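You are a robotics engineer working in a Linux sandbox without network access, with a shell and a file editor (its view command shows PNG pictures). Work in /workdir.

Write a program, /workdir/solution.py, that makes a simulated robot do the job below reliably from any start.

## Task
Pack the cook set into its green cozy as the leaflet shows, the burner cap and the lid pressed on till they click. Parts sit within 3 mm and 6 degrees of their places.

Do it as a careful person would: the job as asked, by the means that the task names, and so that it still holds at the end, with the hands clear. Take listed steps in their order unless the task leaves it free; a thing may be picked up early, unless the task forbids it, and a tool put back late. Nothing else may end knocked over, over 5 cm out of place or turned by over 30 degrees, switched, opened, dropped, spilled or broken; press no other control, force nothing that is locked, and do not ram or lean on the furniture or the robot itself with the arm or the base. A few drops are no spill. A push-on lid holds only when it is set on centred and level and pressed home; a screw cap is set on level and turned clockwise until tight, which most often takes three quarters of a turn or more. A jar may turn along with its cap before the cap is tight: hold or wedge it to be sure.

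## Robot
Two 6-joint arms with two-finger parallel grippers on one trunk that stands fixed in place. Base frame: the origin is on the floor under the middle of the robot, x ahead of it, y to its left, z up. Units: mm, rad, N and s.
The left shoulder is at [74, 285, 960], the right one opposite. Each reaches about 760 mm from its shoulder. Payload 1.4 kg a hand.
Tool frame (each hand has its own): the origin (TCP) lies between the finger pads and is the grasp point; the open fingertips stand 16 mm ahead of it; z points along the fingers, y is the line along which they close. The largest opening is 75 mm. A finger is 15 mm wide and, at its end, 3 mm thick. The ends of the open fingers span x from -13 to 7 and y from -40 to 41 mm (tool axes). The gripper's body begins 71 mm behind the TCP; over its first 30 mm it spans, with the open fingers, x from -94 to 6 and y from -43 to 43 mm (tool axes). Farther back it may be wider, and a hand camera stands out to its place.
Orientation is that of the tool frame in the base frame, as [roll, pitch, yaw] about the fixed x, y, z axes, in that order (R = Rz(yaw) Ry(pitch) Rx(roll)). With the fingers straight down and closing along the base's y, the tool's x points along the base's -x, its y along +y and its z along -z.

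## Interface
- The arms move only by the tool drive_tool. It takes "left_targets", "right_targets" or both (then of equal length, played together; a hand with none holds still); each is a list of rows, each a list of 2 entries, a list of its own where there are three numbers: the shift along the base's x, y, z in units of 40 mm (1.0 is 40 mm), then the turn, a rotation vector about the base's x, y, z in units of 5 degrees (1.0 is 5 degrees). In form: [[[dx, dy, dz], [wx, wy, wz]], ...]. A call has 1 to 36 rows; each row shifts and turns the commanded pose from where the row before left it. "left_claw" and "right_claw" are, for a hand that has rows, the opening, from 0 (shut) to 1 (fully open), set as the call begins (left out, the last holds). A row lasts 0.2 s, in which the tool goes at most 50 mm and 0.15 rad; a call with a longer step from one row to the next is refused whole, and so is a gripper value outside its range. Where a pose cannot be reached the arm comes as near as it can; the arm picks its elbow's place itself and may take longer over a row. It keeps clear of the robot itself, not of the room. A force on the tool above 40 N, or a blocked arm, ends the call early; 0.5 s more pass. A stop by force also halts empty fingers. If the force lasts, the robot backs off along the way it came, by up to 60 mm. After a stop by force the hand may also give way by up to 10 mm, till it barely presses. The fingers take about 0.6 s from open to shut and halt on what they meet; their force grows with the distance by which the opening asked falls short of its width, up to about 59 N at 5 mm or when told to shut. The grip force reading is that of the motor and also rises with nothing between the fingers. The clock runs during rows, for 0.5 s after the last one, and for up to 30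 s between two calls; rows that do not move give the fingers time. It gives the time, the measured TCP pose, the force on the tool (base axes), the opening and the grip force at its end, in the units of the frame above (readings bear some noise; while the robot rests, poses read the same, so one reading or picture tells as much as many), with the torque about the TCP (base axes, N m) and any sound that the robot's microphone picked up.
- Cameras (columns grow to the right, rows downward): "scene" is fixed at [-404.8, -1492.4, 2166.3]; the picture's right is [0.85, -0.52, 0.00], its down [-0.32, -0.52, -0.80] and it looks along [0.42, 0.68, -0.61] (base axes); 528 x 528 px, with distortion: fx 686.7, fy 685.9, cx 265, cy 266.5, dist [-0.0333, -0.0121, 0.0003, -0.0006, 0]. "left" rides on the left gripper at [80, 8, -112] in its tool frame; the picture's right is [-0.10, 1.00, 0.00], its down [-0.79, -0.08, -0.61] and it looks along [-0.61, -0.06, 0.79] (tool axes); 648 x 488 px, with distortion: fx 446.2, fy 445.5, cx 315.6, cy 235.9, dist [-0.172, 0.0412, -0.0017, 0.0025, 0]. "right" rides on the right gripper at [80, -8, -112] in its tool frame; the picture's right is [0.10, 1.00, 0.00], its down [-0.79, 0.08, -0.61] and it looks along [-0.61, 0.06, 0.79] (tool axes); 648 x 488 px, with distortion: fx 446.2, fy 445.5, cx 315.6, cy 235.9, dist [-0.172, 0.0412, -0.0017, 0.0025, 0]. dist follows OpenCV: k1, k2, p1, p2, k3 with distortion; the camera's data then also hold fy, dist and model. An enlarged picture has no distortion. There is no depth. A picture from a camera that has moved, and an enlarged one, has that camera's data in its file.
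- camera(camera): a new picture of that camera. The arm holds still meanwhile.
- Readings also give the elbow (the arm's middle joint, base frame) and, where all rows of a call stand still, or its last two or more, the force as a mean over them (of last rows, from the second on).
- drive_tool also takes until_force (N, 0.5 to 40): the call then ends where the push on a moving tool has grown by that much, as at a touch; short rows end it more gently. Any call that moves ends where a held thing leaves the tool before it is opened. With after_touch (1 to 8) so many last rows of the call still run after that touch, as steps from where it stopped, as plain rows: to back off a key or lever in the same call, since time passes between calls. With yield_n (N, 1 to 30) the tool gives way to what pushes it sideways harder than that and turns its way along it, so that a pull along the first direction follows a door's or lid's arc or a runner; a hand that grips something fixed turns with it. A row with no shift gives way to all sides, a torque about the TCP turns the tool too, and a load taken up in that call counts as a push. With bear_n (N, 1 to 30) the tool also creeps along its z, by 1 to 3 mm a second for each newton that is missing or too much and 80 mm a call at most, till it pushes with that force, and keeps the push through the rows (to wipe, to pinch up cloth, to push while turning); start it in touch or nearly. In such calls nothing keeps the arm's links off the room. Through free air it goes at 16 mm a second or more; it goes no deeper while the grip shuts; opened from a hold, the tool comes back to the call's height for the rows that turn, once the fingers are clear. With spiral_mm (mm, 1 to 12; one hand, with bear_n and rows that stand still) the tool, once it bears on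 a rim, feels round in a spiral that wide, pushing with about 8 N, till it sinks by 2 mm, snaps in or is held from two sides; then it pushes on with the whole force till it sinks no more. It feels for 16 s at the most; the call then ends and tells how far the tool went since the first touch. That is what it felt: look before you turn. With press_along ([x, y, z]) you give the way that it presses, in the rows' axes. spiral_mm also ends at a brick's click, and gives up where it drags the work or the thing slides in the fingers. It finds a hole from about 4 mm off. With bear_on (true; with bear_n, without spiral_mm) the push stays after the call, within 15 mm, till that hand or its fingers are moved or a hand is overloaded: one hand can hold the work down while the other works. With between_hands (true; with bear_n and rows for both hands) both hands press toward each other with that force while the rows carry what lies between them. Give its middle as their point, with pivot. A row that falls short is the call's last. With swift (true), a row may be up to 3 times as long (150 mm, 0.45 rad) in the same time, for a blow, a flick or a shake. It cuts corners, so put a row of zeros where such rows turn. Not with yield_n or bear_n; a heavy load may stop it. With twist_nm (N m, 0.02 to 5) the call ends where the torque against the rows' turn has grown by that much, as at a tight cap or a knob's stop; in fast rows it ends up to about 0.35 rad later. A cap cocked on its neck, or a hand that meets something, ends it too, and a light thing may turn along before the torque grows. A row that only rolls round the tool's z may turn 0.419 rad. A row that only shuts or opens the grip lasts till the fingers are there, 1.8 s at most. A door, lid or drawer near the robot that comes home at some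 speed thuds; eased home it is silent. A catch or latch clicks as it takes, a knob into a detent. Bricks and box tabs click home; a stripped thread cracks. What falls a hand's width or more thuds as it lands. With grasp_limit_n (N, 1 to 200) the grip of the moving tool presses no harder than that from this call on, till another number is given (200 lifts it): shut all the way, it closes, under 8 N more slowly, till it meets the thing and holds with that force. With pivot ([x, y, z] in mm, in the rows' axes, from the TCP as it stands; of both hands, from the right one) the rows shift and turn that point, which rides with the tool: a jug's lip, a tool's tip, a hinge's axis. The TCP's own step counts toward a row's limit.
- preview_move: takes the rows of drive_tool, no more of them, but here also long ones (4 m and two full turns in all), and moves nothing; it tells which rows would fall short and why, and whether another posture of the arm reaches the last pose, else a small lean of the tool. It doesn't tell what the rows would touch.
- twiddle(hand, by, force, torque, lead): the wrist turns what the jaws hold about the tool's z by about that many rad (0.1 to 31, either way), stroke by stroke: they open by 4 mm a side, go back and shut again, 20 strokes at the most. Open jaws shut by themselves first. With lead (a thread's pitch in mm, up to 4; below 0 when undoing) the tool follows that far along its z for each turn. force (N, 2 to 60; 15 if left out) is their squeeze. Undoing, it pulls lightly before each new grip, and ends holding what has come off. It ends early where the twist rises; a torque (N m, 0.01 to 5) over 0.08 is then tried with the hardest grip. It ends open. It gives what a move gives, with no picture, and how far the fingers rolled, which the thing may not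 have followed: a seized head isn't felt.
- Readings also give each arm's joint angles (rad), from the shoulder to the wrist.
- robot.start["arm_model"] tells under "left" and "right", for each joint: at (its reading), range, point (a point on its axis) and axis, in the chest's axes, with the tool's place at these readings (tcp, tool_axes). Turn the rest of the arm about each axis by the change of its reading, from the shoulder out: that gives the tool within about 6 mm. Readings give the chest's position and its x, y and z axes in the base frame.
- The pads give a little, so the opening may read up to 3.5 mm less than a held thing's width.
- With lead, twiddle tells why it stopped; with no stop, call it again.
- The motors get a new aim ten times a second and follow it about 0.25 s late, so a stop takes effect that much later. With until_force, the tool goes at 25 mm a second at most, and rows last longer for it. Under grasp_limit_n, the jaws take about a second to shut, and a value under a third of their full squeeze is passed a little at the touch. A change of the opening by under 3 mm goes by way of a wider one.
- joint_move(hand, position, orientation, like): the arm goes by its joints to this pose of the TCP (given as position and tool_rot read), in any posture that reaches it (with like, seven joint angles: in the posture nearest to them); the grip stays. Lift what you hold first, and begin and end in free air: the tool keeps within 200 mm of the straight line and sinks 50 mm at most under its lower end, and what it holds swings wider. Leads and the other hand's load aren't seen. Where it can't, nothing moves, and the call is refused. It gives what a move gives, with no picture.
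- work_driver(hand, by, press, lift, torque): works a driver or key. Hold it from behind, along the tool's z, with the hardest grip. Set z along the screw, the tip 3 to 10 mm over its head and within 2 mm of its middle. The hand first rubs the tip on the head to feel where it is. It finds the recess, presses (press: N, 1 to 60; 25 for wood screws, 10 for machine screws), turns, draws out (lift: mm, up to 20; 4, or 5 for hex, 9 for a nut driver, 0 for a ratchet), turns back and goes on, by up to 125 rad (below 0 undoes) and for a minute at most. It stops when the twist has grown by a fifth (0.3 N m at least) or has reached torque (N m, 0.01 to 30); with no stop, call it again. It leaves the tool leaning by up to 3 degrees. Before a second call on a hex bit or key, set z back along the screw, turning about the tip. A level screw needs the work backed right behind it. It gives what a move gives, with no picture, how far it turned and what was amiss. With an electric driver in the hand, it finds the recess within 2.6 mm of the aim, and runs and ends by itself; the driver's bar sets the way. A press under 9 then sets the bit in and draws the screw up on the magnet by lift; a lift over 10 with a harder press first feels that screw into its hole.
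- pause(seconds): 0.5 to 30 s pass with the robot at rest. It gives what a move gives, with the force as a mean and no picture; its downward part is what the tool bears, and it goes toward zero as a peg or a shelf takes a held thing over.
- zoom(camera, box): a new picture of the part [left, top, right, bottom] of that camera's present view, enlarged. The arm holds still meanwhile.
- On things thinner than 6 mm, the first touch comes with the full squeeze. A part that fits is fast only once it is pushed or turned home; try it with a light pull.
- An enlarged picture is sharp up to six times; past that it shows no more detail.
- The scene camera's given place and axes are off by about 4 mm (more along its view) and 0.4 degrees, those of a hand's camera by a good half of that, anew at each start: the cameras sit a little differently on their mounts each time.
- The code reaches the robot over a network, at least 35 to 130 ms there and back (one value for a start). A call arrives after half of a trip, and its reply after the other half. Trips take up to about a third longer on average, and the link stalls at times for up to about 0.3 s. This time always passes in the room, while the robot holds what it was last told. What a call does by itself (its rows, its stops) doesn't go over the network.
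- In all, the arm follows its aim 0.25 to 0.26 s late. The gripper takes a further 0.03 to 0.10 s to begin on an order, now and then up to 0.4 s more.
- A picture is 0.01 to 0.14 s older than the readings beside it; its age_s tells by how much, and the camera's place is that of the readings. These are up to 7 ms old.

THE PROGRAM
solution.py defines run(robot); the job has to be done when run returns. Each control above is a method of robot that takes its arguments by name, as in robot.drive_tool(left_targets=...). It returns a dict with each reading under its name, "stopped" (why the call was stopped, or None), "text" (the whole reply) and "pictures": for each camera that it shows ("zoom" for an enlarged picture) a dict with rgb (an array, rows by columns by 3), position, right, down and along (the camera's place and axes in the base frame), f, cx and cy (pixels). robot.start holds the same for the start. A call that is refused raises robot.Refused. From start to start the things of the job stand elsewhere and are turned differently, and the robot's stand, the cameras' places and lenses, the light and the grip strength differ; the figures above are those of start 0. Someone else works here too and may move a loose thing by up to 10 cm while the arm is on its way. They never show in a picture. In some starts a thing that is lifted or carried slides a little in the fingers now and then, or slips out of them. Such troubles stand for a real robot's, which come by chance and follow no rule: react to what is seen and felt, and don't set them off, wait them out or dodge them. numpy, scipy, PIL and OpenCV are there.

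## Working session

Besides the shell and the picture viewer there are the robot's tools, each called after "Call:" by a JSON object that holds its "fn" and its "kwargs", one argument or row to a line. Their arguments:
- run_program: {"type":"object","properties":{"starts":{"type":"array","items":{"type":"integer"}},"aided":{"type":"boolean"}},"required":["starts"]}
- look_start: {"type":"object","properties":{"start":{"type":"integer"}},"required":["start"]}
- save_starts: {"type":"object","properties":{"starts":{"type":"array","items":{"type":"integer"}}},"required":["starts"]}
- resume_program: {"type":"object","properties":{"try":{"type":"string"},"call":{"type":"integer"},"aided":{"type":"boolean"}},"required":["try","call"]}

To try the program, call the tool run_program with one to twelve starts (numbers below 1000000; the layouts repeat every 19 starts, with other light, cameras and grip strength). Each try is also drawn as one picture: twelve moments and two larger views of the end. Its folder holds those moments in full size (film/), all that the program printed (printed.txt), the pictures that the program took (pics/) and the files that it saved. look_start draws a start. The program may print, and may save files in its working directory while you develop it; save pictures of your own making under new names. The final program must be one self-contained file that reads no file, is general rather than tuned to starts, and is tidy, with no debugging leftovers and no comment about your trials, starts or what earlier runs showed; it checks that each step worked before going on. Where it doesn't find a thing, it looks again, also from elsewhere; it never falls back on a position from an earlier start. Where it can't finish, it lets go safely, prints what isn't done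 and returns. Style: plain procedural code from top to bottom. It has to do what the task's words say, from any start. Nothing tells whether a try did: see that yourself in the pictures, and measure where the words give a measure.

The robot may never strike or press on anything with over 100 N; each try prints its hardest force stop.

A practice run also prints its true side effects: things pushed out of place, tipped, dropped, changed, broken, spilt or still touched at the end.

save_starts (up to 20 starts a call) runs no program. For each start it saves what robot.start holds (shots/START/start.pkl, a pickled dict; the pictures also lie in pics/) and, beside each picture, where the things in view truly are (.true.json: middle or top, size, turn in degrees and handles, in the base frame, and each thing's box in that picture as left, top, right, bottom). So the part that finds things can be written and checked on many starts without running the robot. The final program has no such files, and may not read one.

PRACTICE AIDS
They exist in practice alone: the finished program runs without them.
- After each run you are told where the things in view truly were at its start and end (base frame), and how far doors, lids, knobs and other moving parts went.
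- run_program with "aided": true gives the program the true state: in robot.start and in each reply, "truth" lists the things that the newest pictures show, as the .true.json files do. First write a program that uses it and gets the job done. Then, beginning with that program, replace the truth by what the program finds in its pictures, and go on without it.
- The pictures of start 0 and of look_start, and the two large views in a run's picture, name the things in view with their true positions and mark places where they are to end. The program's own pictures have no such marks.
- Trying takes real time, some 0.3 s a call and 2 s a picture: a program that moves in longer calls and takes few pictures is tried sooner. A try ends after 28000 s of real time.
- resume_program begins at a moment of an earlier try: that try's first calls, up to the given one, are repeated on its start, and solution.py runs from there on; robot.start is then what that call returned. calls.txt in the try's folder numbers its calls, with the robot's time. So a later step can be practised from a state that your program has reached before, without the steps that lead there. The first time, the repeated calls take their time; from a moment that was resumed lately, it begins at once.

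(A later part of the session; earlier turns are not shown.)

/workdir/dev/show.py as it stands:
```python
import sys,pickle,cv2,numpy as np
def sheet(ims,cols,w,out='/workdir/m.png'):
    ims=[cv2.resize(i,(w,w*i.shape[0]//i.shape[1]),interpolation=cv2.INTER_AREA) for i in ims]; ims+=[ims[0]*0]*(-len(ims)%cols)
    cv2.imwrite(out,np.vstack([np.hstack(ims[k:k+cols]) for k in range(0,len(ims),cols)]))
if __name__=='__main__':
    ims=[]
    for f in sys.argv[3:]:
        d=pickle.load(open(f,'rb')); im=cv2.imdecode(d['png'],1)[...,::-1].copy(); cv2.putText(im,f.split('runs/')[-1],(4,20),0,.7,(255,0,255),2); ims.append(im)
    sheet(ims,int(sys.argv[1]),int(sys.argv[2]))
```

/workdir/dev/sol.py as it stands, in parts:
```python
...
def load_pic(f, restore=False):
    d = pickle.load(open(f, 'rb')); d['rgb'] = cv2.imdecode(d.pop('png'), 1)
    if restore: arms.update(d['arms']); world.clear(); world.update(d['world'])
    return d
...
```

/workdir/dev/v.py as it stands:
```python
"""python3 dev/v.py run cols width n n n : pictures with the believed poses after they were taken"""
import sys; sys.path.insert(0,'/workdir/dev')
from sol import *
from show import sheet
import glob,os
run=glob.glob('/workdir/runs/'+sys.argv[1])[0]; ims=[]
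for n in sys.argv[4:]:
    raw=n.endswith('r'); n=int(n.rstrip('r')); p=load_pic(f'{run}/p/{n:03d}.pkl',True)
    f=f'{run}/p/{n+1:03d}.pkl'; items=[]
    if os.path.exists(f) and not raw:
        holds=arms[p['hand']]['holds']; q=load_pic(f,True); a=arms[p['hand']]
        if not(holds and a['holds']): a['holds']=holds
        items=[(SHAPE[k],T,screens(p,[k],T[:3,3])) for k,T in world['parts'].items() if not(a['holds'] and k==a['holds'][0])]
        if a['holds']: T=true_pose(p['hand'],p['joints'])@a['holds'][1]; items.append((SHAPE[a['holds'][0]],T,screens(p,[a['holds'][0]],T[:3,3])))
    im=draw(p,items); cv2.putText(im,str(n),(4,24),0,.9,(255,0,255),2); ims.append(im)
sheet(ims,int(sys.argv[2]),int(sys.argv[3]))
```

```bash
cd /workdir && awk '$1>=356 && $1<=376 || $1>=440 && $1<=470' runs/020_start15/log.txt | grep "settle" | cut -c1-200; python3 dev/v.py 020_start15 2 700 74 75r; cp m.png m2.png; python3 - <<'EOF'
import sys; sys.path.insert(0,'/workdir/dev')
from sol import *
a=load_pic('/workdir/runs/020_start12/p/076.pkl'); b=load_pic('/workdir/runs/020_start12/p/077.pkl')
im=cv2.imread('/workdir/m2.png'); r=np.hstack([a['rgb'],b['rgb']])[...,::-1]; r=cv2.resize(r,(im.shape[1],im.shape[0])); cv2.imwrite('/workdir/m.png',np.vstack([im,r]))
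EOF
```

```text
  360   settle [2.0 2.6 3.7] droop [1.7 0.3 -9.8 -2.4 -2.6 -2.3]
  364   settle [1.6 0.4 0.2] droop [1.5 3.3 -15.6 0.4 -2.1 -1.9]
  369   settle [0.2 -0.3 -1.3] droop [1.3 4.9 -16.8 1.1 -2.0 -2.4]
  372   settle [1.3 0.9 3.2] droop [1.1 2.3 -20.9 2.1 -2.6 0.5]
  375   settle [-1.3 -0.6 -2.4] droop [1.3 2.9 -18.6 1.2 -2.2 0.6]
  444   settle [3.0 2.1 3.3] droop [0.7 8.3 -24.2 9.8 0.6 -1.5]
  447   settle [1.5 0.5 0.2] droop [-0.1 13.3 -34.0 15.6 -1.0 -1.7]
  452   settle [-0.5 -0.2 -0.6] droop [-0.3 12.2 -31.1 13.6 -2.1 -1.7]
  455   settle [-1.0 -0.7 -2.8] droop [-0.6 12.6 -27.6 11.5 -2.6 -0.5]
  459   settle [-2.0 -1.8 -2.4] droop [-0.8 5.3 -7.0 1.1 -2.0 -1.2]
  462   settle [1.8 1.7 1.6] droop [-0.8 9.4 -18.8 4.1 -3.6 -0.7]
  465   settle [-1.1 -0.6 -2.2] droop [-0.6 11.3 -19.6 6.2 -3.5 -1.7]
  468   settle [1.2 0.4 2.0] droop [-0.6 11.0 -21.9 7.1 -2.9 -2.2]
```

View /workdir/m.png

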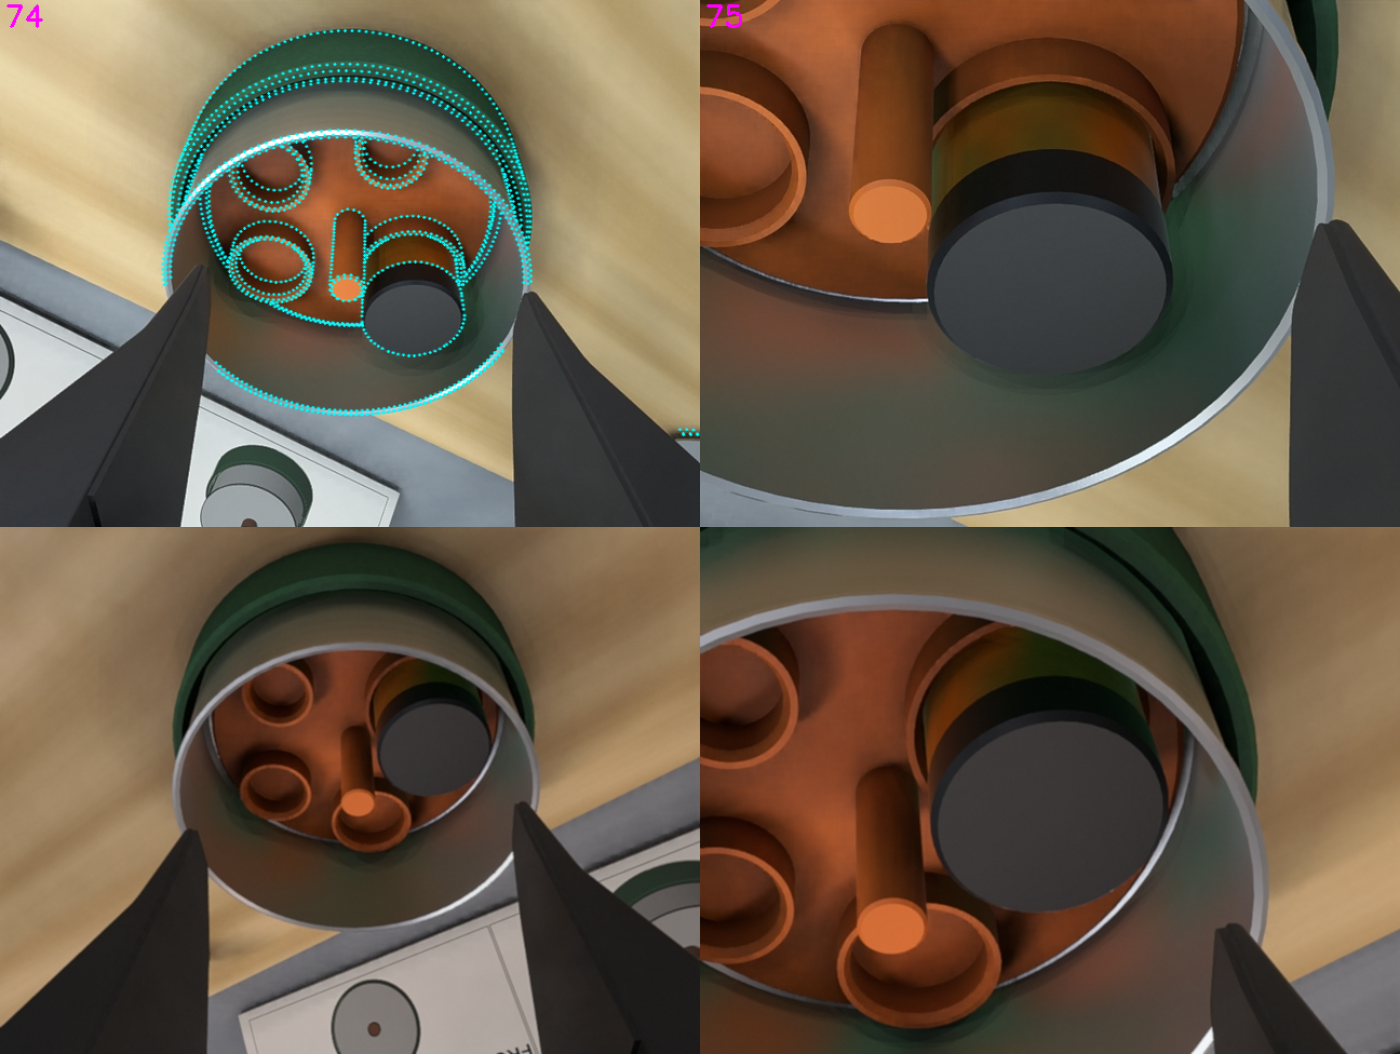

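```bash
cd /workdir && wc -l src/*.py && cat src/a_core.py
```

```text
  242 src/a_core.py
  170 src/b_plan.py
  147 src/c_move.py
  108 src/d_see.py
  213 src/e_fit.py
  231 src/f_find.py
  224 src/g_track.py
  232 src/h_act.py
   51 src/z_dev.py
 1618 total
"""Packs the cook set into its cozy.

Every part is a body of revolution. The hand cameras find each part's pose by fitting its edges;
a planner picks the arm and the grip, with a change of grip on the board where one is needed; the
part is then steered over its seat by sight, lowered, let go and checked in a new picture.

Lengths are in mm. A pose is a 4 x 4 matrix; a part's frame has its origin in the middle of its foot.
"""
import cv2
import numpy as np
from scipy.optimize import least_squares
from scipy.spatial.transform import Rotation

# ---------------------------------------------------------------- the cook set

ORDER = ['pot', 'caddy', 'burner', 'cap', 'match case', 'measure', 'flask', 'lid']
SMALL = ['burner', 'cap', 'match case', 'measure', 'flask']

# Wells of the caddy: x, y and the radius of the part that goes in.
WELLS = {'burner': (-36, 0, 22), 'flask': (18, 38, 16), 'measure': (44, -4, 13), 'match case': (10, -42, 11)}

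# Outlines: x and y of an upright axis, and the (radius, height) profile turned about it.
SHAPE = {
    'cozy': [(0, 0, [(75.9, 0.4), (77, 2.5), (77, 34.1), (75.5, 36), (73, 36), (71, 33.5), (71, 5), (0, 5)])],
    'pot': [(0, 0, [(66.5, 0), (70, 4.1), (70, 64.3), (71.2, 65.4), (70, 66.3), (68.6, 65), (68.6, 6.2), (66, 3), (0, 3)])],
    'caddy': [(0, 0, [(65.5, 0.8), (65.5, 2.7), (64.2, 4), (7, 4), (7, 51), (6.2, 52), (0, 52)])]
    + [(x, y, [(r + 3.5, 4), (r + 3.5, 16), (r + 2, 16), (r + 0.5, 13.7), (r + 0.5, 4)]) for x, y, r in WELLS.values()],
    'burner': [(0, 0, [(0, 0.2), (21, 0.2), (22, 1.5), (22, 30), (19.6, 30), (19.6, 36.1), (18.5, 38), (13, 38), (13, 6), (0, 6)])],
    'cap': [(0, 0, [(0, 0), (22.5, 0), (22.5, 11.9), (21.2, 13.5), (0, 13.5)])],
    'match case': [(0, 0, [(0, 0), (10, 0), (11, 0.9), (11, 40.7), (11, 50.1), (10.4, 51), (0, 51)])],
    'measure': [(0, 0, [(0, 0.1), (12, 0.1), (13, 1.1), (13, 42), (12, 42), (12, 1.9), (0, 1.9)])],
    'flask': [(0, 0, [(0, 0.2), (14.5, 0.2), (16, 1.8), (16, 33.9), (10.4, 39.7), (10.4, 50), (9.7, 51), (0, 51)])],
    'lid': [(0, 0, [(67, 0), (67, 6.8), (71.5, 6.8), (71.5, 7.7), (10.7, 7.7), (10.7, 23.7), (9.7, 25), (0, 25)])],
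}
RADIUS = {name: max(r for r, _ in shape[0][2]) for name, shape in SHAPE.items()}
HEIGHT = {name: max(z for _, z in shape[0][2]) for name, shape in SHAPE.items()}

# Colours of a part, each with the heights between which it lies. The first one gives the part away.
PAINT = {
    'cozy': [('green', 0, 36)], 'pot': [('grey', 0, 66)], 'caddy': [('orange', 0, 52)],
    'burner': [('gold', 0, 38)], 'cap': [('dark', 0, 13.5)], 'measure': [('blue', 30, 42), ('cool', 0, 30)],
    'match case': [('gold', 0, 40), ('grey', 41, 51)], 'flask': [('red', 40, 51), ('pale', 0, 39)],
    'lid': [('brown', 8, 25), ('grey', 0, 8)],
}

# The room that a part takes up, as rings: inner radius, outer radius, height.
RINGS = {
    'cozy': [(71, 77, 36)], 'pot': [(68.6, 71, 66)], 'caddy': [(0, 65.5, 16), (0, 7, 52)],
    'burner': [(0, 22, 38)], 'cap': [(0, 22.5, 13.5)], 'match case': [(0, 11, 51)],
    'measure': [(0, 13, 42)], 'flask': [(0, 16, 37), (0, 10.4, 51)], 'lid': [(0, 71.5, 8), (0, 10.7, 25)],
}

# Ways to hold a part: width between the pads, height on the part, distance from its axis, cost.
GRIPS = {
    'pot': [(2.6, 50, 69.7, 0), (2.6, 50, -69.7, 0), (2.6, 60, 69.7, 1.5), (2.6, 60, -69.7, 1.5)],
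    'caddy': [(14, 36, 0, 0), (14, 43, 0, 0.3)],
    'burner': [(44, 20, 0, 0), (44, 25, 0, 0.4)],
    'cap': [(45, 7.5, 0, 0), (45, 9.5, 0, 0.6)],
    'match case': [(22, 32, 0, 0), (22, 42, 0, 0.2)],
    'measure': [(26, 28, 0, 0), (26, 35, 0, 0.3)],
    'flask': [(32, 25, 0, 0), (21, 47, 0, 0.8)],
    'lid': [(21.4, 17, 0, 0)],
}

# Seats: what the part goes into, its place there, and how far it is lowered once it has entered.
SEAT = {'pot': ('cozy', (0, 0, 5), 31), 'caddy': ('pot', (0, 0, 3), 63),
        'cap': ('burner', (0, 0, 30), 8), 'lid': ('pot', (0, 0, 59.2), 7)}
SEAT.update({name: ('caddy', (x, y, 4), 12) for name, (x, y, _) in WELLS.items()})

BOARD = np.array([300.0, 760.0, 9.0])
WORK_AREA = 560.0  # the arms stay within this of the board's middle, to the left and right
SURVEY = [(360, 40), (580, 60), (620, 340), (360, 350)]  # spots that each hand looks at: ahead, and to its side
SEARCH = [(x, y) for x in (280, 450, 620) for y in (0, 160, 320, 460)]
LEAFLET = np.array([135.0, 420.0, 265.0])  # its face: run, width and rise

# ---------------------------------------------------------------- the robot

SIDE = {'right': 1, 'left': -1}
UPPER_ARM, FOREARM, WRIST, BEND = 264.0, 252.24, 74.0, 0.2402
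TOOL = np.array([44.0, 0.0, 166.4])
JOINT_MIN = np.array([-2.583, -1.536, BEND + 0.2, -1.536, 0.035, -2.059])
JOINT_MAX = np.array([3.019, 2.059, 3.054, 1.536, 3.107, 2.059])
FULL_OPENING = 75.0
PINCH = np.array([0.5, 0.0, 12.0])  # the point between the pads that is brought onto a part
UP = np.array([0.0, 0.0, 1.0])
STIFFNESS = np.array([75, 78, 75, 11.5, 12, 12])  # N m per rad
TREMBLE = np.array([6, 15, -15, 12, -10, 10]) / 1000  # just enough to free each joint from its friction
REGRASP_COST = 5.0
SURE = 0.42  # the likeness above which a close look counts as showing the part

# What is known: the parts' poses, the board and the leaflet, and each arm's state.
world = {}
arms = {}


# ---------------------------------------------------------------- geometry

def unit(v):
    return v / (np.linalg.norm(v, axis=-1, keepdims=True) + 1e-12)


def shift(p):
    p = np.asarray(p, float)
    T = np.broadcast_to(np.eye(4), p.shape[:-1] + (4, 4)).copy()
    T[..., :3, 3] = p
    return T


def turn(vector):
    vector = np.asarray(vector, float)
    T = shift(0 * vector)
    T[..., :3, :3] = Rotation.from_rotvec(vector.reshape(-1, 3)).as_matrix().reshape(vector.shape[:-1] + (3, 3))
    return T


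def about(axis, angle):
    return turn(np.multiply.outer(angle, np.eye(3)['xyz'.index(axis)]))


def inverse(T):
    return np.linalg.inv(T)


def apply(T, points):
    points = np.asarray(points, float)
    offset = T[..., None, :3, 3] if points.ndim > 1 else T[..., :3, 3]
    return points @ np.swapaxes(T[..., :3, :3], -1, -2) + offset


def turn_between(A, B):
    """The rotation vector, in the base frame, that takes pose A to pose B."""
    return Rotation.from_matrix(B[:3, :3] @ A[:3, :3].T).as_rotvec()


def tilt(T):
    return np.degrees(np.arccos(np.clip(T[2, 2], -1, 1)))


def heading(T):
    return np.arctan2(T[1, 0] - T[0, 1], T[0, 0] + T[1, 1])


def level(T):
    return shift(T[:3, 3]) @ about('z', heading(T))


def raised(T, height):
    return shift(UP * height) @ T


def middle(name, T):
    return apply(T, UP * HEIGHT[name] / 2)


# ---------------------------------------------------------------- kinematics

def link_frames(hand, q):
    """The frames of the six links and of the tool, for joint angles of shape (..., 6)."""
    s = SIDE[hand]
    steps = [shift([60, -300 * s, 960]) @ about('z', s * q[..., 0]),
             shift([20, 0, 0]) @ about('y', q[..., 1]),
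             shift(UP * UPPER_ARM) @ about('y', q[..., 2] - BEND),
             shift(UP * FOREARM) @ about('y', q[..., 3] + BEND),
             shift(UP * WRIST) @ about('x', s * (q[..., 4] - np.pi / 2)),
             about('z', s * q[..., 5]),
             shift(TOOL)]
    frames = [steps[0]]
    for step in steps[1:]:
        frames.append(frames[-1] @ step)
    return frames


def forward(hand, q):
    return link_frames(hand, q)[-1]


def joints_for(hand, T):
    """Joint angles for tool poses; for a pose out of reach the elbow is as straight as it goes."""
    s = SIDE[hand]
    wrist = apply(T, -TOOL) - [60, -300 * s, 960]
    swing = np.arctan2(wrist[..., 1], wrist[..., 0])
    R = about('z', -swing) @ T
    pitch = np.arctan2(R[..., 0, 2], R[..., 2, 2]) % (2 * np.pi)
    x = np.hypot(wrist[..., 0], wrist[..., 1]) - 20 - WRIST * np.sin(pitch)
    z = wrist[..., 2] - WRIST * np.cos(pitch)
    elbow = np.arccos(np.clip((x * x + z * z - UPPER_ARM ** 2 - FOREARM ** 2) / (2 * UPPER_ARM * FOREARM), -1, 0.978))
    shoulder = np.arctan2(x, z) - np.arctan2(FOREARM * np.sin(elbow), UPPER_ARM + FOREARM * np.cos(elbow))
    return np.stack([s * swing, shoulder, elbow + BEND, pitch - shoulder - elbow - BEND,
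                     np.pi / 2 - s * np.arcsin(np.clip(R[..., 1, 2], -1, 1)),
                     s * np.arctan2(R[..., 1, 0], R[..., 1, 1])], -1)


def joint_torques(hand, q, point, force):
    """Torques (N m) that a force on a point of the tool puts on the joints."""
    frames = link_frames(hand, q)
    at, s = apply(frames[-1], point), SIDE[hand]
    axes = [(2, s), (1, 1), (1, 1), (1, 1), (0, s), (2, s)]
    return np.stack([sign * (F[..., :3, k] * np.cross(at - F[..., :3, 3], force)).sum(-1) / 1000
                     for F, (k, sign) in zip(frames, axes)], -1)


def joint_error(hand, q, calibration=None):
    """By how much the true joint angles differ from the readings: offsets, and sag under the hand's weight."""
    c = arms[hand]['calibration'] if calibration is None else calibration
    return c[:6] + c[6:12] * joint_torques(hand, q, [-40, 0, -110], -10 * UP)


def true_pose(hand, q, calibration=None):
    return forward(hand, q + joint_error(hand, q, calibration))


def readings_for(hand, T):
    q = joints_for(hand, T)
    return q - joint_error(hand, q - joint_error(hand, q))


def finger_sections(width, side):
    """Cross sections of a finger from its tip to its root, four corners each, in the tool frame."""
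    sections = [(16, 6, -5, 3.2), (-12, 6, -32, 8.4), (-35, 6, -60, 18), (-43, 6, -95, 22), (-62, 6, -95, 24)]
    return np.array([[(x, side * (width / 2 + y), z) for x, y in ((front, 0), (back, 0), (back, thick), (front, thick))]
                     for z, front, back, thick in sections], float)


def box_points(low, high, step):
    axes = [np.linspace(a, b, int(np.ceil((b - a) / step)) + 1) for a, b in zip(low, high)]
    grid = np.stack(np.meshgrid(*axes), -1).reshape(-1, 3)
    return grid[((grid == low) | (grid == high)).sum(1) >= 1]


def hand_points(width):
    """Points on the fingers, the gripper's body, the wrist and the camera, in the tool frame."""
    points = [box_points((-94, -44, -101), (8, 44, -62), 26), box_points((-110, -66, -215), (22, 66, -150), 66),
              box_points((74, -19, -133), (97, 19, -107), 23), np.linspace((10, 0, -105), (70, 0, -110), 4)]
    for side in (1, -1):
        sections = finger_sections(width, side)
        for near, far, count in zip(sections, sections[1:], (10, 6, 3, 2)):
            corners = np.linspace(near, far, count, endpoint=False)
            points += [corners.reshape(-1, 3), corners[::2, 2:].mean(1)]
    return np.vstack(points)


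PARKING = {hand: shift([290, y, 1000]) @ about('y', np.pi - 0.15) for hand, y in (('left', 350), ('right', -400))}
```

```bash
cd /workdir && cat src/g_track.py src/h_act.py
```

```text
# ---------------------------------------------------------------- keeping track of the parts

def screens(pic, skip, near):
    """The shapes and poses of what may hide a part near this point."""
    found = [(SHAPE[name], T) for name, T in world['parts'].items()
             if name not in skip and np.linalg.norm((T[:3, 3] - near)[:2]) < RADIUS[name] + 130]
    if arms[pic['hand']]['holds'] and arms[pic['hand']]['holds'][0] not in skip:
        name, held = arms[pic['hand']]['holds']
        found.append((SHAPE[name], true_pose(pic['hand'], pic['joints']) @ held))
    return found


def taken(name, T):
    """Whether another part is known to be on this spot. A small part may well lie in a large one."""
    return any(np.linalg.norm((middle(name, T) - middle(other, P))[:2]) < 0.6 * max(RADIUS[name], RADIUS[other])
               for other, P in world['parts'].items()
               if other != name and other not in world['packed'] and (name not in SMALL or other in SMALL))


def confirm(robot, name, T, hands=tuple(SIDE)):
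    """Takes a close look at where the part may be, and keeps its pose if it is there."""
    facing = np.arctan2(T[1, 2], T[0, 2]) if name == 'measure' and abs(T[2, 2]) < 0.7 else None
    if facing is not None and np.cos(facing) < 0:
        facing += np.pi
    hand = look_at(robot, hands, middle(name, T), 200 + RADIUS[name], 30, facing)
    if hand is None:
        return False
    pic = photo(robot, hand, middle(name, T), RADIUS[name] + 45)
    hiding = screens(pic, [name], T[:3, 3])
    best = max(search(pic, name, hiding), refine(pic, name, T, 4, hiding), key=lambda item: item[0])
    score, T = polish(pic, name, best, hiding) if best[0] > 0.2 else best
    note('confirm', name, hand, pic['n'], score, versus(name, T), 'taken' if score > SURE and taken(name, T) else '')  #dev
    if score < SURE or taken(name, T):
        return False
    world['parts'][name] = T
    return True


def find_in(robot, name, pics):
    """Follows up the likeliest sightings of the part in these pictures."""
    tried = []
    for score, T in sorted((search(pic, name) for pic in pics), key=lambda item: -item[0]):
        if score > 0.12 and len(tried) < 3 and not taken(name, T) and all(np.linalg.norm(T[:3, 3] - p) > 30 for p in tried):
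            if confirm(robot, name, T):
                return True
            tried.append(T[:3, 3])
    return False


def overview(robot, hand, spots, distance, slant=25):
    """Pictures of these spots of the table; y counts outward on the hand's side."""
    return [photo(robot, hand) for x, y in spots
            if look_at(robot, [hand], (x, -SIDE[hand] * y, world['top']), distance, slant)]


def locate(robot, name):
    """Finds the part anew: where it was last seen, then round there, then all over the table."""
    last = world['parts'].pop(name, None)
    if last is not None:
        if confirm(robot, name, last):
            return True
        hand = look_at(robot, SIDE, middle(name, last), 380, 15)
        if hand and find_in(robot, name, [photo(robot, hand)]):
            return True
    sides = ['left', 'right'] if name in ('pot', 'lid') else ['right', 'left']
    return any(find_in(robot, name, overview(robot, hand, spots, distance, slant))
               for spots, distance, slant in ((SURVEY, 400, 25), (SEARCH, 330, 10)) for hand in sides)


def check_surroundings(robot, hand, name):
    """Looks for other loose parts that have been moved next to this one."""
    pic = photo(robot, hand)
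    for other in ORDER:
        if other != name and other not in world['packed']:
            score, T = search(pic, other)
            known = world['parts'].get(other)
            if score > SURE and not taken(other, T) and (known is None or np.linalg.norm(middle(other, T) - middle(other, known)) > 20):
                note('moved?', other, score, versus(other, T))  #dev
                confirm(robot, other, T)


def packed_shape():
    """The packed parts as one shape, in the cozy's frame."""
    shape = []
    for name in world['packed']:
        T = inverse(world['parts']['cozy']) @ world['parts'][name]
        for x, y, profile in SHAPE[name]:
            at = apply(T, [x, y, 0])
            shape.append((at[0], at[1], [(r, z + at[2]) for r, z in profile]))
    return shape


def move_packed(names, before, after):
    for name in names:
        world['parts'][name] = after @ inverse(before) @ world['parts'][name]


def track_packed(pic, off):
    """Fits the packed parts, which stand level, to the picture: all together, then by the pot alone, then the
    caddy, which has play in the pot. Gives the share of their edges that the picture shows."""
    parts, packed, before = world['parts'], world['packed'], world['parts']['cozy']
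    shape, hiding = packed_shape(), screens(pic, packed, before[:3, 3])
    holds = arms[pic['hand']]['holds']
    rise = 0.05 if holds and holds[0] not in SMALL else off / 3
    after = level(fit(pic, shape, before, (off, off, rise, 0.01, 0.01, 1.5), narrowing(pic, before, off), hiding))
    score, length = edge_score(pic, shape, after, hiding, 1.5)
    if score < 0.45 or length < 60:
        return 0.0
    move_packed(packed, before, after)
    for name, play, along in (('pot', 0.7, packed), ('caddy', 1.5, [n for n in packed[2:] if n != 'lid'])):
        if name in packed:
            before = parts[name]
            after = fit(pic, SHAPE[name], before, (play, play, 0.05, 0.01, 0.01, 2 * play), narrowing(pic, before, play),
                        screens(pic, [name], before[:3, 3]))
            move_packed(along, before, level(after))
    return score


def find_packed(pic):
    """Finds the packed parts in a picture, wherever they may have been moved."""
    before, shape = world['parts']['cozy'], packed_shape()
    radius, height = (70, 70) if 'pot' in world['packed'] else (75, 36)
    turns = np.radians(np.arange(0, 360, 8) if 'caddy' in world['packed'] else [0])
    poses = [shift(centre - UP * height) @ about('z', heading(before) + angle)
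             for centre in circle_votes(pic, radius, world['top'] + height, 3) for angle in turns
             if np.linalg.norm((centre - before[:3, 3])[:2]) < 130]
    sigma = 2 * scale_at(pic, before[:3, 3])
    move_packed(world['packed'], before, max([before] + poses, key=lambda T: edge_score(pic, shape, T, (), sigma)[0]))
    return track_packed(pic, 4)


def track_held(pic):
    """Fits the part in the hand to the picture, and gives how surely it is there. It is taken to have turned
    between the fingers only if that fits clearly better."""
    hand = pic['hand']
    (name, held), tool = arms[hand]['holds'], true_pose(hand, pic['joints'])
    hiding, axes = screens(pic, [name], tool[:3, 3]), tool[:3, :3]
    firm = (2, 2, 2, 1.5, 1.5, 1.5) if name in ('pot', 'caddy', 'lid') else (2, 1, 2, 0.2, 0.3, 0.2)
    T = fit(pic, SHAPE[name], tool @ held, firm, narrowing(pic, tool, 1.5), hiding, axes)
    best = (likeness(pic, name, T, hiding), T)
    firm_score = best[0]  #dev
    for swing in np.radians([0, -12, 12, -25, 25]):
        guess = tool @ shift(PINCH) @ about('y', swing) @ shift(-PINCH) @ held
        T = fit(pic, SHAPE[name], guess, (5, 1, 5, 2, 9, 3), narrowing(pic, guess, 3), hiding, axes)
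        best = max(best, (0.9 * likeness(pic, name, T, hiding), T), key=lambda item: item[0])
    score, T = best
    if score > 0.2:
        arms[hand]['holds'] = name, inverse(tool) @ T
    note('  held', pic['n'], firm_score, score, 'moved', (inverse(tool) @ T)[:3, 3] - held[:3, 3], np.degrees(turn_between(held, inverse(tool) @ T)))  #dev
    return score


def inspect(robot, hands):
    """Looks into the cozy and brings the packed parts' poses up to date. Gives the hand that saw them, or None."""
    for distance, slant in ((280, 30), (380, 25)):
        centre = middle('pot', world['parts']['cozy'])
        hand = look_at(robot, hands, centre, distance, slant) or look_at(robot, SIDE, centre, distance, slant)
        pic = photo(robot, hand, centre, 105) if distance < 300 else photo(robot, hand)
        score = track_packed(pic, 4) if distance < 300 else find_packed(pic)
        note('inspect', hand, pic['n'], score, relative())  #dev
        if score > 0.45:
            world['inspected by'] = hand
            return hand
    return None


def is_seated(robot, hand, name):
    """Checks by sight that the part sits in its seat, and counts it as packed if so."""
    parts, known = world['parts'], dict(world['parts'])
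    world['packed'].append(name)
    parts[name] = shift(seat_pose(name)[:3, 3]) @ about('z', heading(parts[name]))
    hand = inspect(robot, [hand])
    if hand:
        seat = seat_pose(name)
        pic = photo(robot, hand, middle(name, seat), RADIUS[name] + 25)
        hiding = screens(pic, [name], seat[:3, 3])
        fits = [fit(pic, SHAPE[name], raised(parts[name], up), (1, 1, 2, 3, 3, 4), narrowing(pic, seat, 1.5), hiding)
                for up in (0, 5, 12)]
        score, T = max([(likeness(pic, name, T, hiding), T) for T in fits], key=lambda item: item[0])
        miss = inverse(seat_pose(name)) @ T
        note('seated?', name, pic['n'], score, 'miss', miss[:3, 3], tilt(miss), 'yaw %.1f' % np.degrees(heading(miss)), relative(name))  #dev
        if score > 0.3 and np.linalg.norm(miss[:2, 3]) < 3 and abs(miss[2, 3]) < 3.5 and tilt(miss) < 5:
            return True
    world['packed'].remove(name)
    parts.update(known)
    world['inspected by'] = None
    return False


def survey(robot):
    """Looks the table over, calibrates both arms on the cozy, and finds the parts. Tells if there is a cozy."""
    pics = []
    for hand, arm in arms.items():
        mine = overview(robot, hand, SURVEY, 400)
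        arm['cast'] = find_cast(mine)
        arm['camera'] = shift(np.median([find_camera(dict(pic)) for pic in mine], 0)) @ arm['mount']
        pics += mine
    sightings = [(*search(pic, 'cozy'), pic) for pic in pics]
    score, cozy, _ = max(sightings, key=lambda item: item[0])
    if score < 0.2:
        return False
    world['board'] = shift([cozy[0, 3] - 25, cozy[1, 3], world['top']])
    world['leaflet'] = world['board'] @ shift([170, 0, -BOARD[2]])
    centre = middle('cozy', cozy)
    for hand in list(SIDE)[::-1]:
        outward = np.arctan2(centre[1] + 300 * SIDE[hand], centre[0] - 60)
        for aside, slant in ((-1, 20), (0, 50), (1, 20)):
            if look_at(robot, [hand], centre, 260, slant, outward + aside):
                pic = photo(robot, hand, centre, 115)
                sightings.append((*search(pic, 'cozy'), pic))
    for score, T, pic in sightings:
        if score > 0.5:
            add_sighting(pic, fit(pic, SHAPE['cozy'], T, (30, 30, 30, 10, 10, 10), (3, 2, 1, 1)), 'cozy')
    note('cozy scores', *[s[0] for s in sightings])  #dev
    calibrate()
    world['board'] = find_board(pics)
    world['leaflet'] = find_leaflet(pics)
    for name in ['cozy', 'pot', 'lid', 'caddy', 'burner', 'match case', 'measure', 'flask', 'cap']:
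        find_in(robot, name, pics) or locate(robot, name)
    if 'cozy' in world['parts']:
        world['parts']['cozy'] = level(world['parts']['cozy'])
    return 'cozy' in world['parts']


# ---------------------------------------------------------------- handling the parts

def lower(robot, hand, goal, step=2.5):
    """Glides down to a pose, with a light push if the tool hangs back. Gives how far above it the tool stays."""
    for push in (0, 2, 4):
        glide(robot, hand, goal, step, push)
        lag = (arms[hand]['read'] - as_read(hand, goal))[:3, 3]
        note('    lag', lag)  #dev
        if lag[2] < 2.5:
            break
    if push:
        glide(robot, hand, goal, 4)
    return lag[2]


def lift(robot, hand, height):
    drive(robot, hand, line(arms[hand]['command'], aim_for(hand, raised(tool_pose(hand), height)), 8))


def let_go(robot, hand, width):
    """Opens the fingers as far as there is room, and draws them up off the part."""
    arm, tool = arms[hand], tool_pose(hand)
    name, held = arm['holds']
    roomy = [more for more in (24, 18, 14, 10) if clearance(apply(tool, hand_points(width + more))) > 3]
    set_fingers(robot, hand, width + max(roomy, default=6))
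    arm['holds'], arm['droop'], world['parts'][name] = None, np.zeros(6), tool @ held
    glide(robot, hand, raised(tool, 25), 4)
    lift(robot, hand, max(world['top'] + 80 - tool[2, 3], 10))


def reach_round(robot, hand, name, grasp, opening):
    """Steers the open fingers round the part by sight. Tells whether it was where it was expected."""
    parts = world['parts']
    planned = parts[name]
    if not travel(robot, hand, raised(planned @ grasp, 45), opening):
        return False
    for height in (12, 0):
        pic = photo(robot, hand, middle(name, parts[name]), RADIUS[name] + 40)
        hiding = screens(pic, [name], planned[:3, 3])
        T = fit(pic, SHAPE[name], parts[name], (8, 8, 2, 1, 1, 3), narrowing(pic, planned, 3 if height else 1.5), hiding)
        score = likeness(pic, name, T, hiding)
        note('  approach', pic['n'], score, 'moved', middle(name, T) - middle(name, parts[name]), np.degrees(turn_between(parts[name], T)))  #dev
        if score < 0.3 or np.linalg.norm(middle(name, T) - middle(name, planned)) > 20:
            lift(robot, hand, 50)
            return False
        parts[name] = T
        if height:
            settle(robot, hand, raised(T @ grasp, height))
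    lower(robot, hand, parts[name] @ grasp)
    return True


def gripped(name, held, grasp):
    """The part's pose in the tool's frame once the pads have squared it up and pushed it to their middle."""
    if name != 'pot':
        spin = np.cross(held[:3, 2], unit(held[:3, 2] * [1, 0, 1]))
        held = shift(PINCH) @ turn(spin) @ shift(-PINCH) @ held
    return shift([0, -apply(held @ grasp, PINCH)[1], 0]) @ held


def pick_up(robot, name, plan):
    """Grips the part and lifts it. Tells whether it is held."""
    hand, arm, parts = plan['hand'], arms[plan['hand']], world['parts']
    if not reach_round(robot, hand, name, plan['grasp'], pick_opening(plan['width'])):
        return False
    set_fingers(robot, hand, 0)
    held = inverse(tool_pose(hand)) @ parts.pop(name)
    note('  grip', 'width', arm['width'], 'off', (held @ plan['grasp'])[:3, 3])  #dev
    arm['holds'] = name, gripped(name, held, plan['grasp'])
    lift(robot, hand, 30)
    return still_held(robot, hand, plan['width'])


def still_held(robot, hand, width):
    """Checks the grip by the fingers' opening and by sight. A hand that has lost its part opens and rises."""
    arm = arms[hand]
    name, held = arm['holds']
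    T = tool_pose(hand) @ held
    if arm['width'] > width - 14 and track_held(photo(robot, hand, middle(name, T), RADIUS[name] + 25)) > 0.2:
        return True
    note('LOST', name, arm['width'])  #dev
    arm['holds'], arm['droop'], world['parts'][name] = None, np.zeros(6), rested(name, T)
    set_fingers(robot, hand, pick_opening(width))
    lift(robot, hand, 40)
    return False


def best_heading(name, hand, place, width):
    """The place, turned about the upright so that the hand gets there best with the part as it is held."""
    turns = np.radians(np.arange(0, 360, 5)) if name != 'caddy' else np.zeros(1)
    centre = middle(name, place)
    places = shift(centre) @ about('z', turns) @ shift(-centre) @ place
    cost = rate_poses(hand, places @ inverse(arms[hand]['holds'][1]), release_opening(width), 80, 0.5, 7, [name])
    cost += 0.3 * (1 - np.cos(turns))
    note('  heading', np.degrees(turns[cost.argmin()]), cost.min())  #dev
    return places[cost.argmin()] if np.isfinite(cost.min()) else None


def set_down(robot, name, plan, place):
    """Puts the held part down on the board."""
    hand = plan['hand']
    goal = place @ inverse(arms[hand]['holds'][1])
    travel(robot, hand, raised(goal, 25))
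    if still_held(robot, hand, plan['width']):
        goal = place @ inverse(arms[hand]['holds'][1])
        settle(robot, hand, raised(goal, 12))
        glide(robot, hand, raised(goal, -5), 2)
        let_go(robot, hand, plan['width'])


def steer(robot, name, plan, place):
    """Brings the held part straight over its seat by sight, first above the rim and then just above the
    seat's mouth. Gives the tool's pose with the part seated, or None."""
    hand, arm = plan['hand'], arms[plan['hand']]
    goal, off = place @ inverse(arm['holds'][1]), 3
    for height, within in ((rim_height() - place[2, 3] + 14, 3), (SEAT[name][2] + 6, 1)):
        for attempt in range(7):
            glide(robot, hand, raised(goal, height), 6)
            part = tool_pose(hand) @ arm['holds'][1]
            pic = photo(robot, hand, part[:3, 3], 75) if name in SMALL else photo(robot, hand)
            learn_droop(hand, raised(goal, height))
            if track_held(pic) < 0.2 and not still_held(robot, hand, plan['width']):
                return None
            seen = track_packed(pic, off)
            if not seen:
                return None
            seat = seat_pose(name)
            seat = seat @ about('z', heading(place) - heading(seat))
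            miss = inverse(raised(seat, height)) @ tool_pose(hand) @ arm['holds'][1]
            goal, off = seat @ inverse(arm['holds'][1]), 1.5
            note('  steer', pic['n'], seen, 'h', height, 'miss', seat[:3, :3] @ miss[:3, 3], tilt(miss), relative(name))  #dev
            if np.linalg.norm(miss[:2, 3]) < within + attempt / 4 and abs(miss[2, 3]) < 3 + within and tilt(miss) < 1 + within:
                break
        else:
            return None
    return goal


def rim_height():
    return max(world['parts'][name][2, 3] + HEIGHT[name] for name in world['packed'][:2])


def press_home(robot, hand, goal):
    """Presses the held cap or lid straight down, harder and harder. Tells whether it was heard to click."""
    arm = arms[hand]
    for push in (6, 11, 16, 21, 26):
        if 'snap' in arm['heard'] or glide(robot, hand, goal, 5, push)['stopped']:
            break
        note('  press', push, (arms[hand]['read'] - as_read(hand, goal))[:3, 3], np.degrees(turn_between(as_read(hand, goal), arms[hand]['read'])))  #dev
    drive(robot, hand, line(arm['command'], aim_for(hand, goal), 12))
    return 'snap' in arm['heard']


def put_in(robot, name, plan, place):
    """Steers the held part over its seat, eases it in, lowers it and lets go. Tells whether it went home."""
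    hand = plan['hand']
    goal = steer(robot, name, plan, place)
    if goal is None:
        return False
    arms[hand]['heard'] = ''
    home = lower(robot, hand, raised(goal, max(SEAT[name][2] - 8, 0)), 1) < 5
    note('  entered', home, relative(name))  #dev
    if name in ('cap', 'lid'):
        home = home and press_home(robot, hand, goal)
    else:
        home = home and lower(robot, hand, raised(goal, -1)) < 5
    if home:
        let_go(robot, hand, plan['width'])
    return home


def carry(robot, name, plan):
    """Takes the part where the plan says. If it won't go into its seat, it is put back. Tells whether it went in."""
    hand, arm, origin = plan['hand'], arms[plan['hand']], world['parts'][name]
    if not pick_up(robot, name, plan):
        return False
    for _ in range(3 * plan['seat']):
        place = best_heading(name, hand, seat_pose(name) @ about('z', heading(plan['place']) - heading(seat_pose(name))), plan['width'])
        if place is None:
            break
        over = raised(place @ inverse(arm['holds'][1]), rim_height() - place[2, 3] + 22)
        if travel(robot, hand, over) and put_in(robot, name, plan, place):
            return True
        world['inspected by'] = None
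        if not arm['holds'] or not still_held(robot, hand, plan['width']):
            return False
        glide(robot, hand, raised(tool_pose(hand), max(over[2, 3] - tool_pose(hand)[2, 3], 0)), 3)
    place = None if plan['seat'] else best_heading(name, hand, plan['place'], plan['width'])
    set_down(robot, name, plan, origin if place is None else place)
    return False


def pack(robot, name):
    """Takes a part to its seat, by as many carries as that needs. Tells whether it sits there."""
    for _ in range(DEV.get('tries', 7)):
        if not locate(robot, name):
            return False
        check_surroundings(robot, next(hand for hand in SIDE if not arms[hand]['parked']), name)
        plan = plan_carry(name, seat_pose(name))
        if plan is None:
            return False
        note('PLAN', name, plan['hand'], plan['seat'], plan['info'])  #dev
        if plan['seat'] and world['inspected by'] != plan['hand']:
            inspect(robot, [plan['hand']])
        if carry(robot, name, plan) and is_seated(robot, plan['hand'], name):
            return True
    return False


def run(robot):
    world.update(top=749.0, board=shift([450, 0, 749]), parts={}, packed=[], sightings=[])
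    world['inspected by'] = None
    for hand in list(SIDE)[::-1]:
        arms[hand] = {'calibration': np.zeros(12), 'holds': None, 'parked': False, 'droop': np.zeros(6), 'heard': '',
                      'lens': robot.start['pictures'][hand], 'mask margin': 2.0}
    take_readings(robot.start)
    note_truth(robot.start)  #dev
    for arm in arms.values():
        arm['command'] = arm['read']
        arm['camera'] = inverse(arm['read']) @ given_pose(arm['lens'])
        arm['mount'], arm['mounts'] = arm['camera'].copy(), [arm['camera'][:3, 3]]
    if survey(robot):
        world['packed'].append('cozy')
        for name in ORDER:
            if not pack(robot, name):
                break
    for hand in SIDE:
        park(robot, hand)
    missing = [name for name in ORDER if name not in world['packed']]
    print('Not packed: ' + ', '.join(missing) if missing else 'The cook set is packed.')
```

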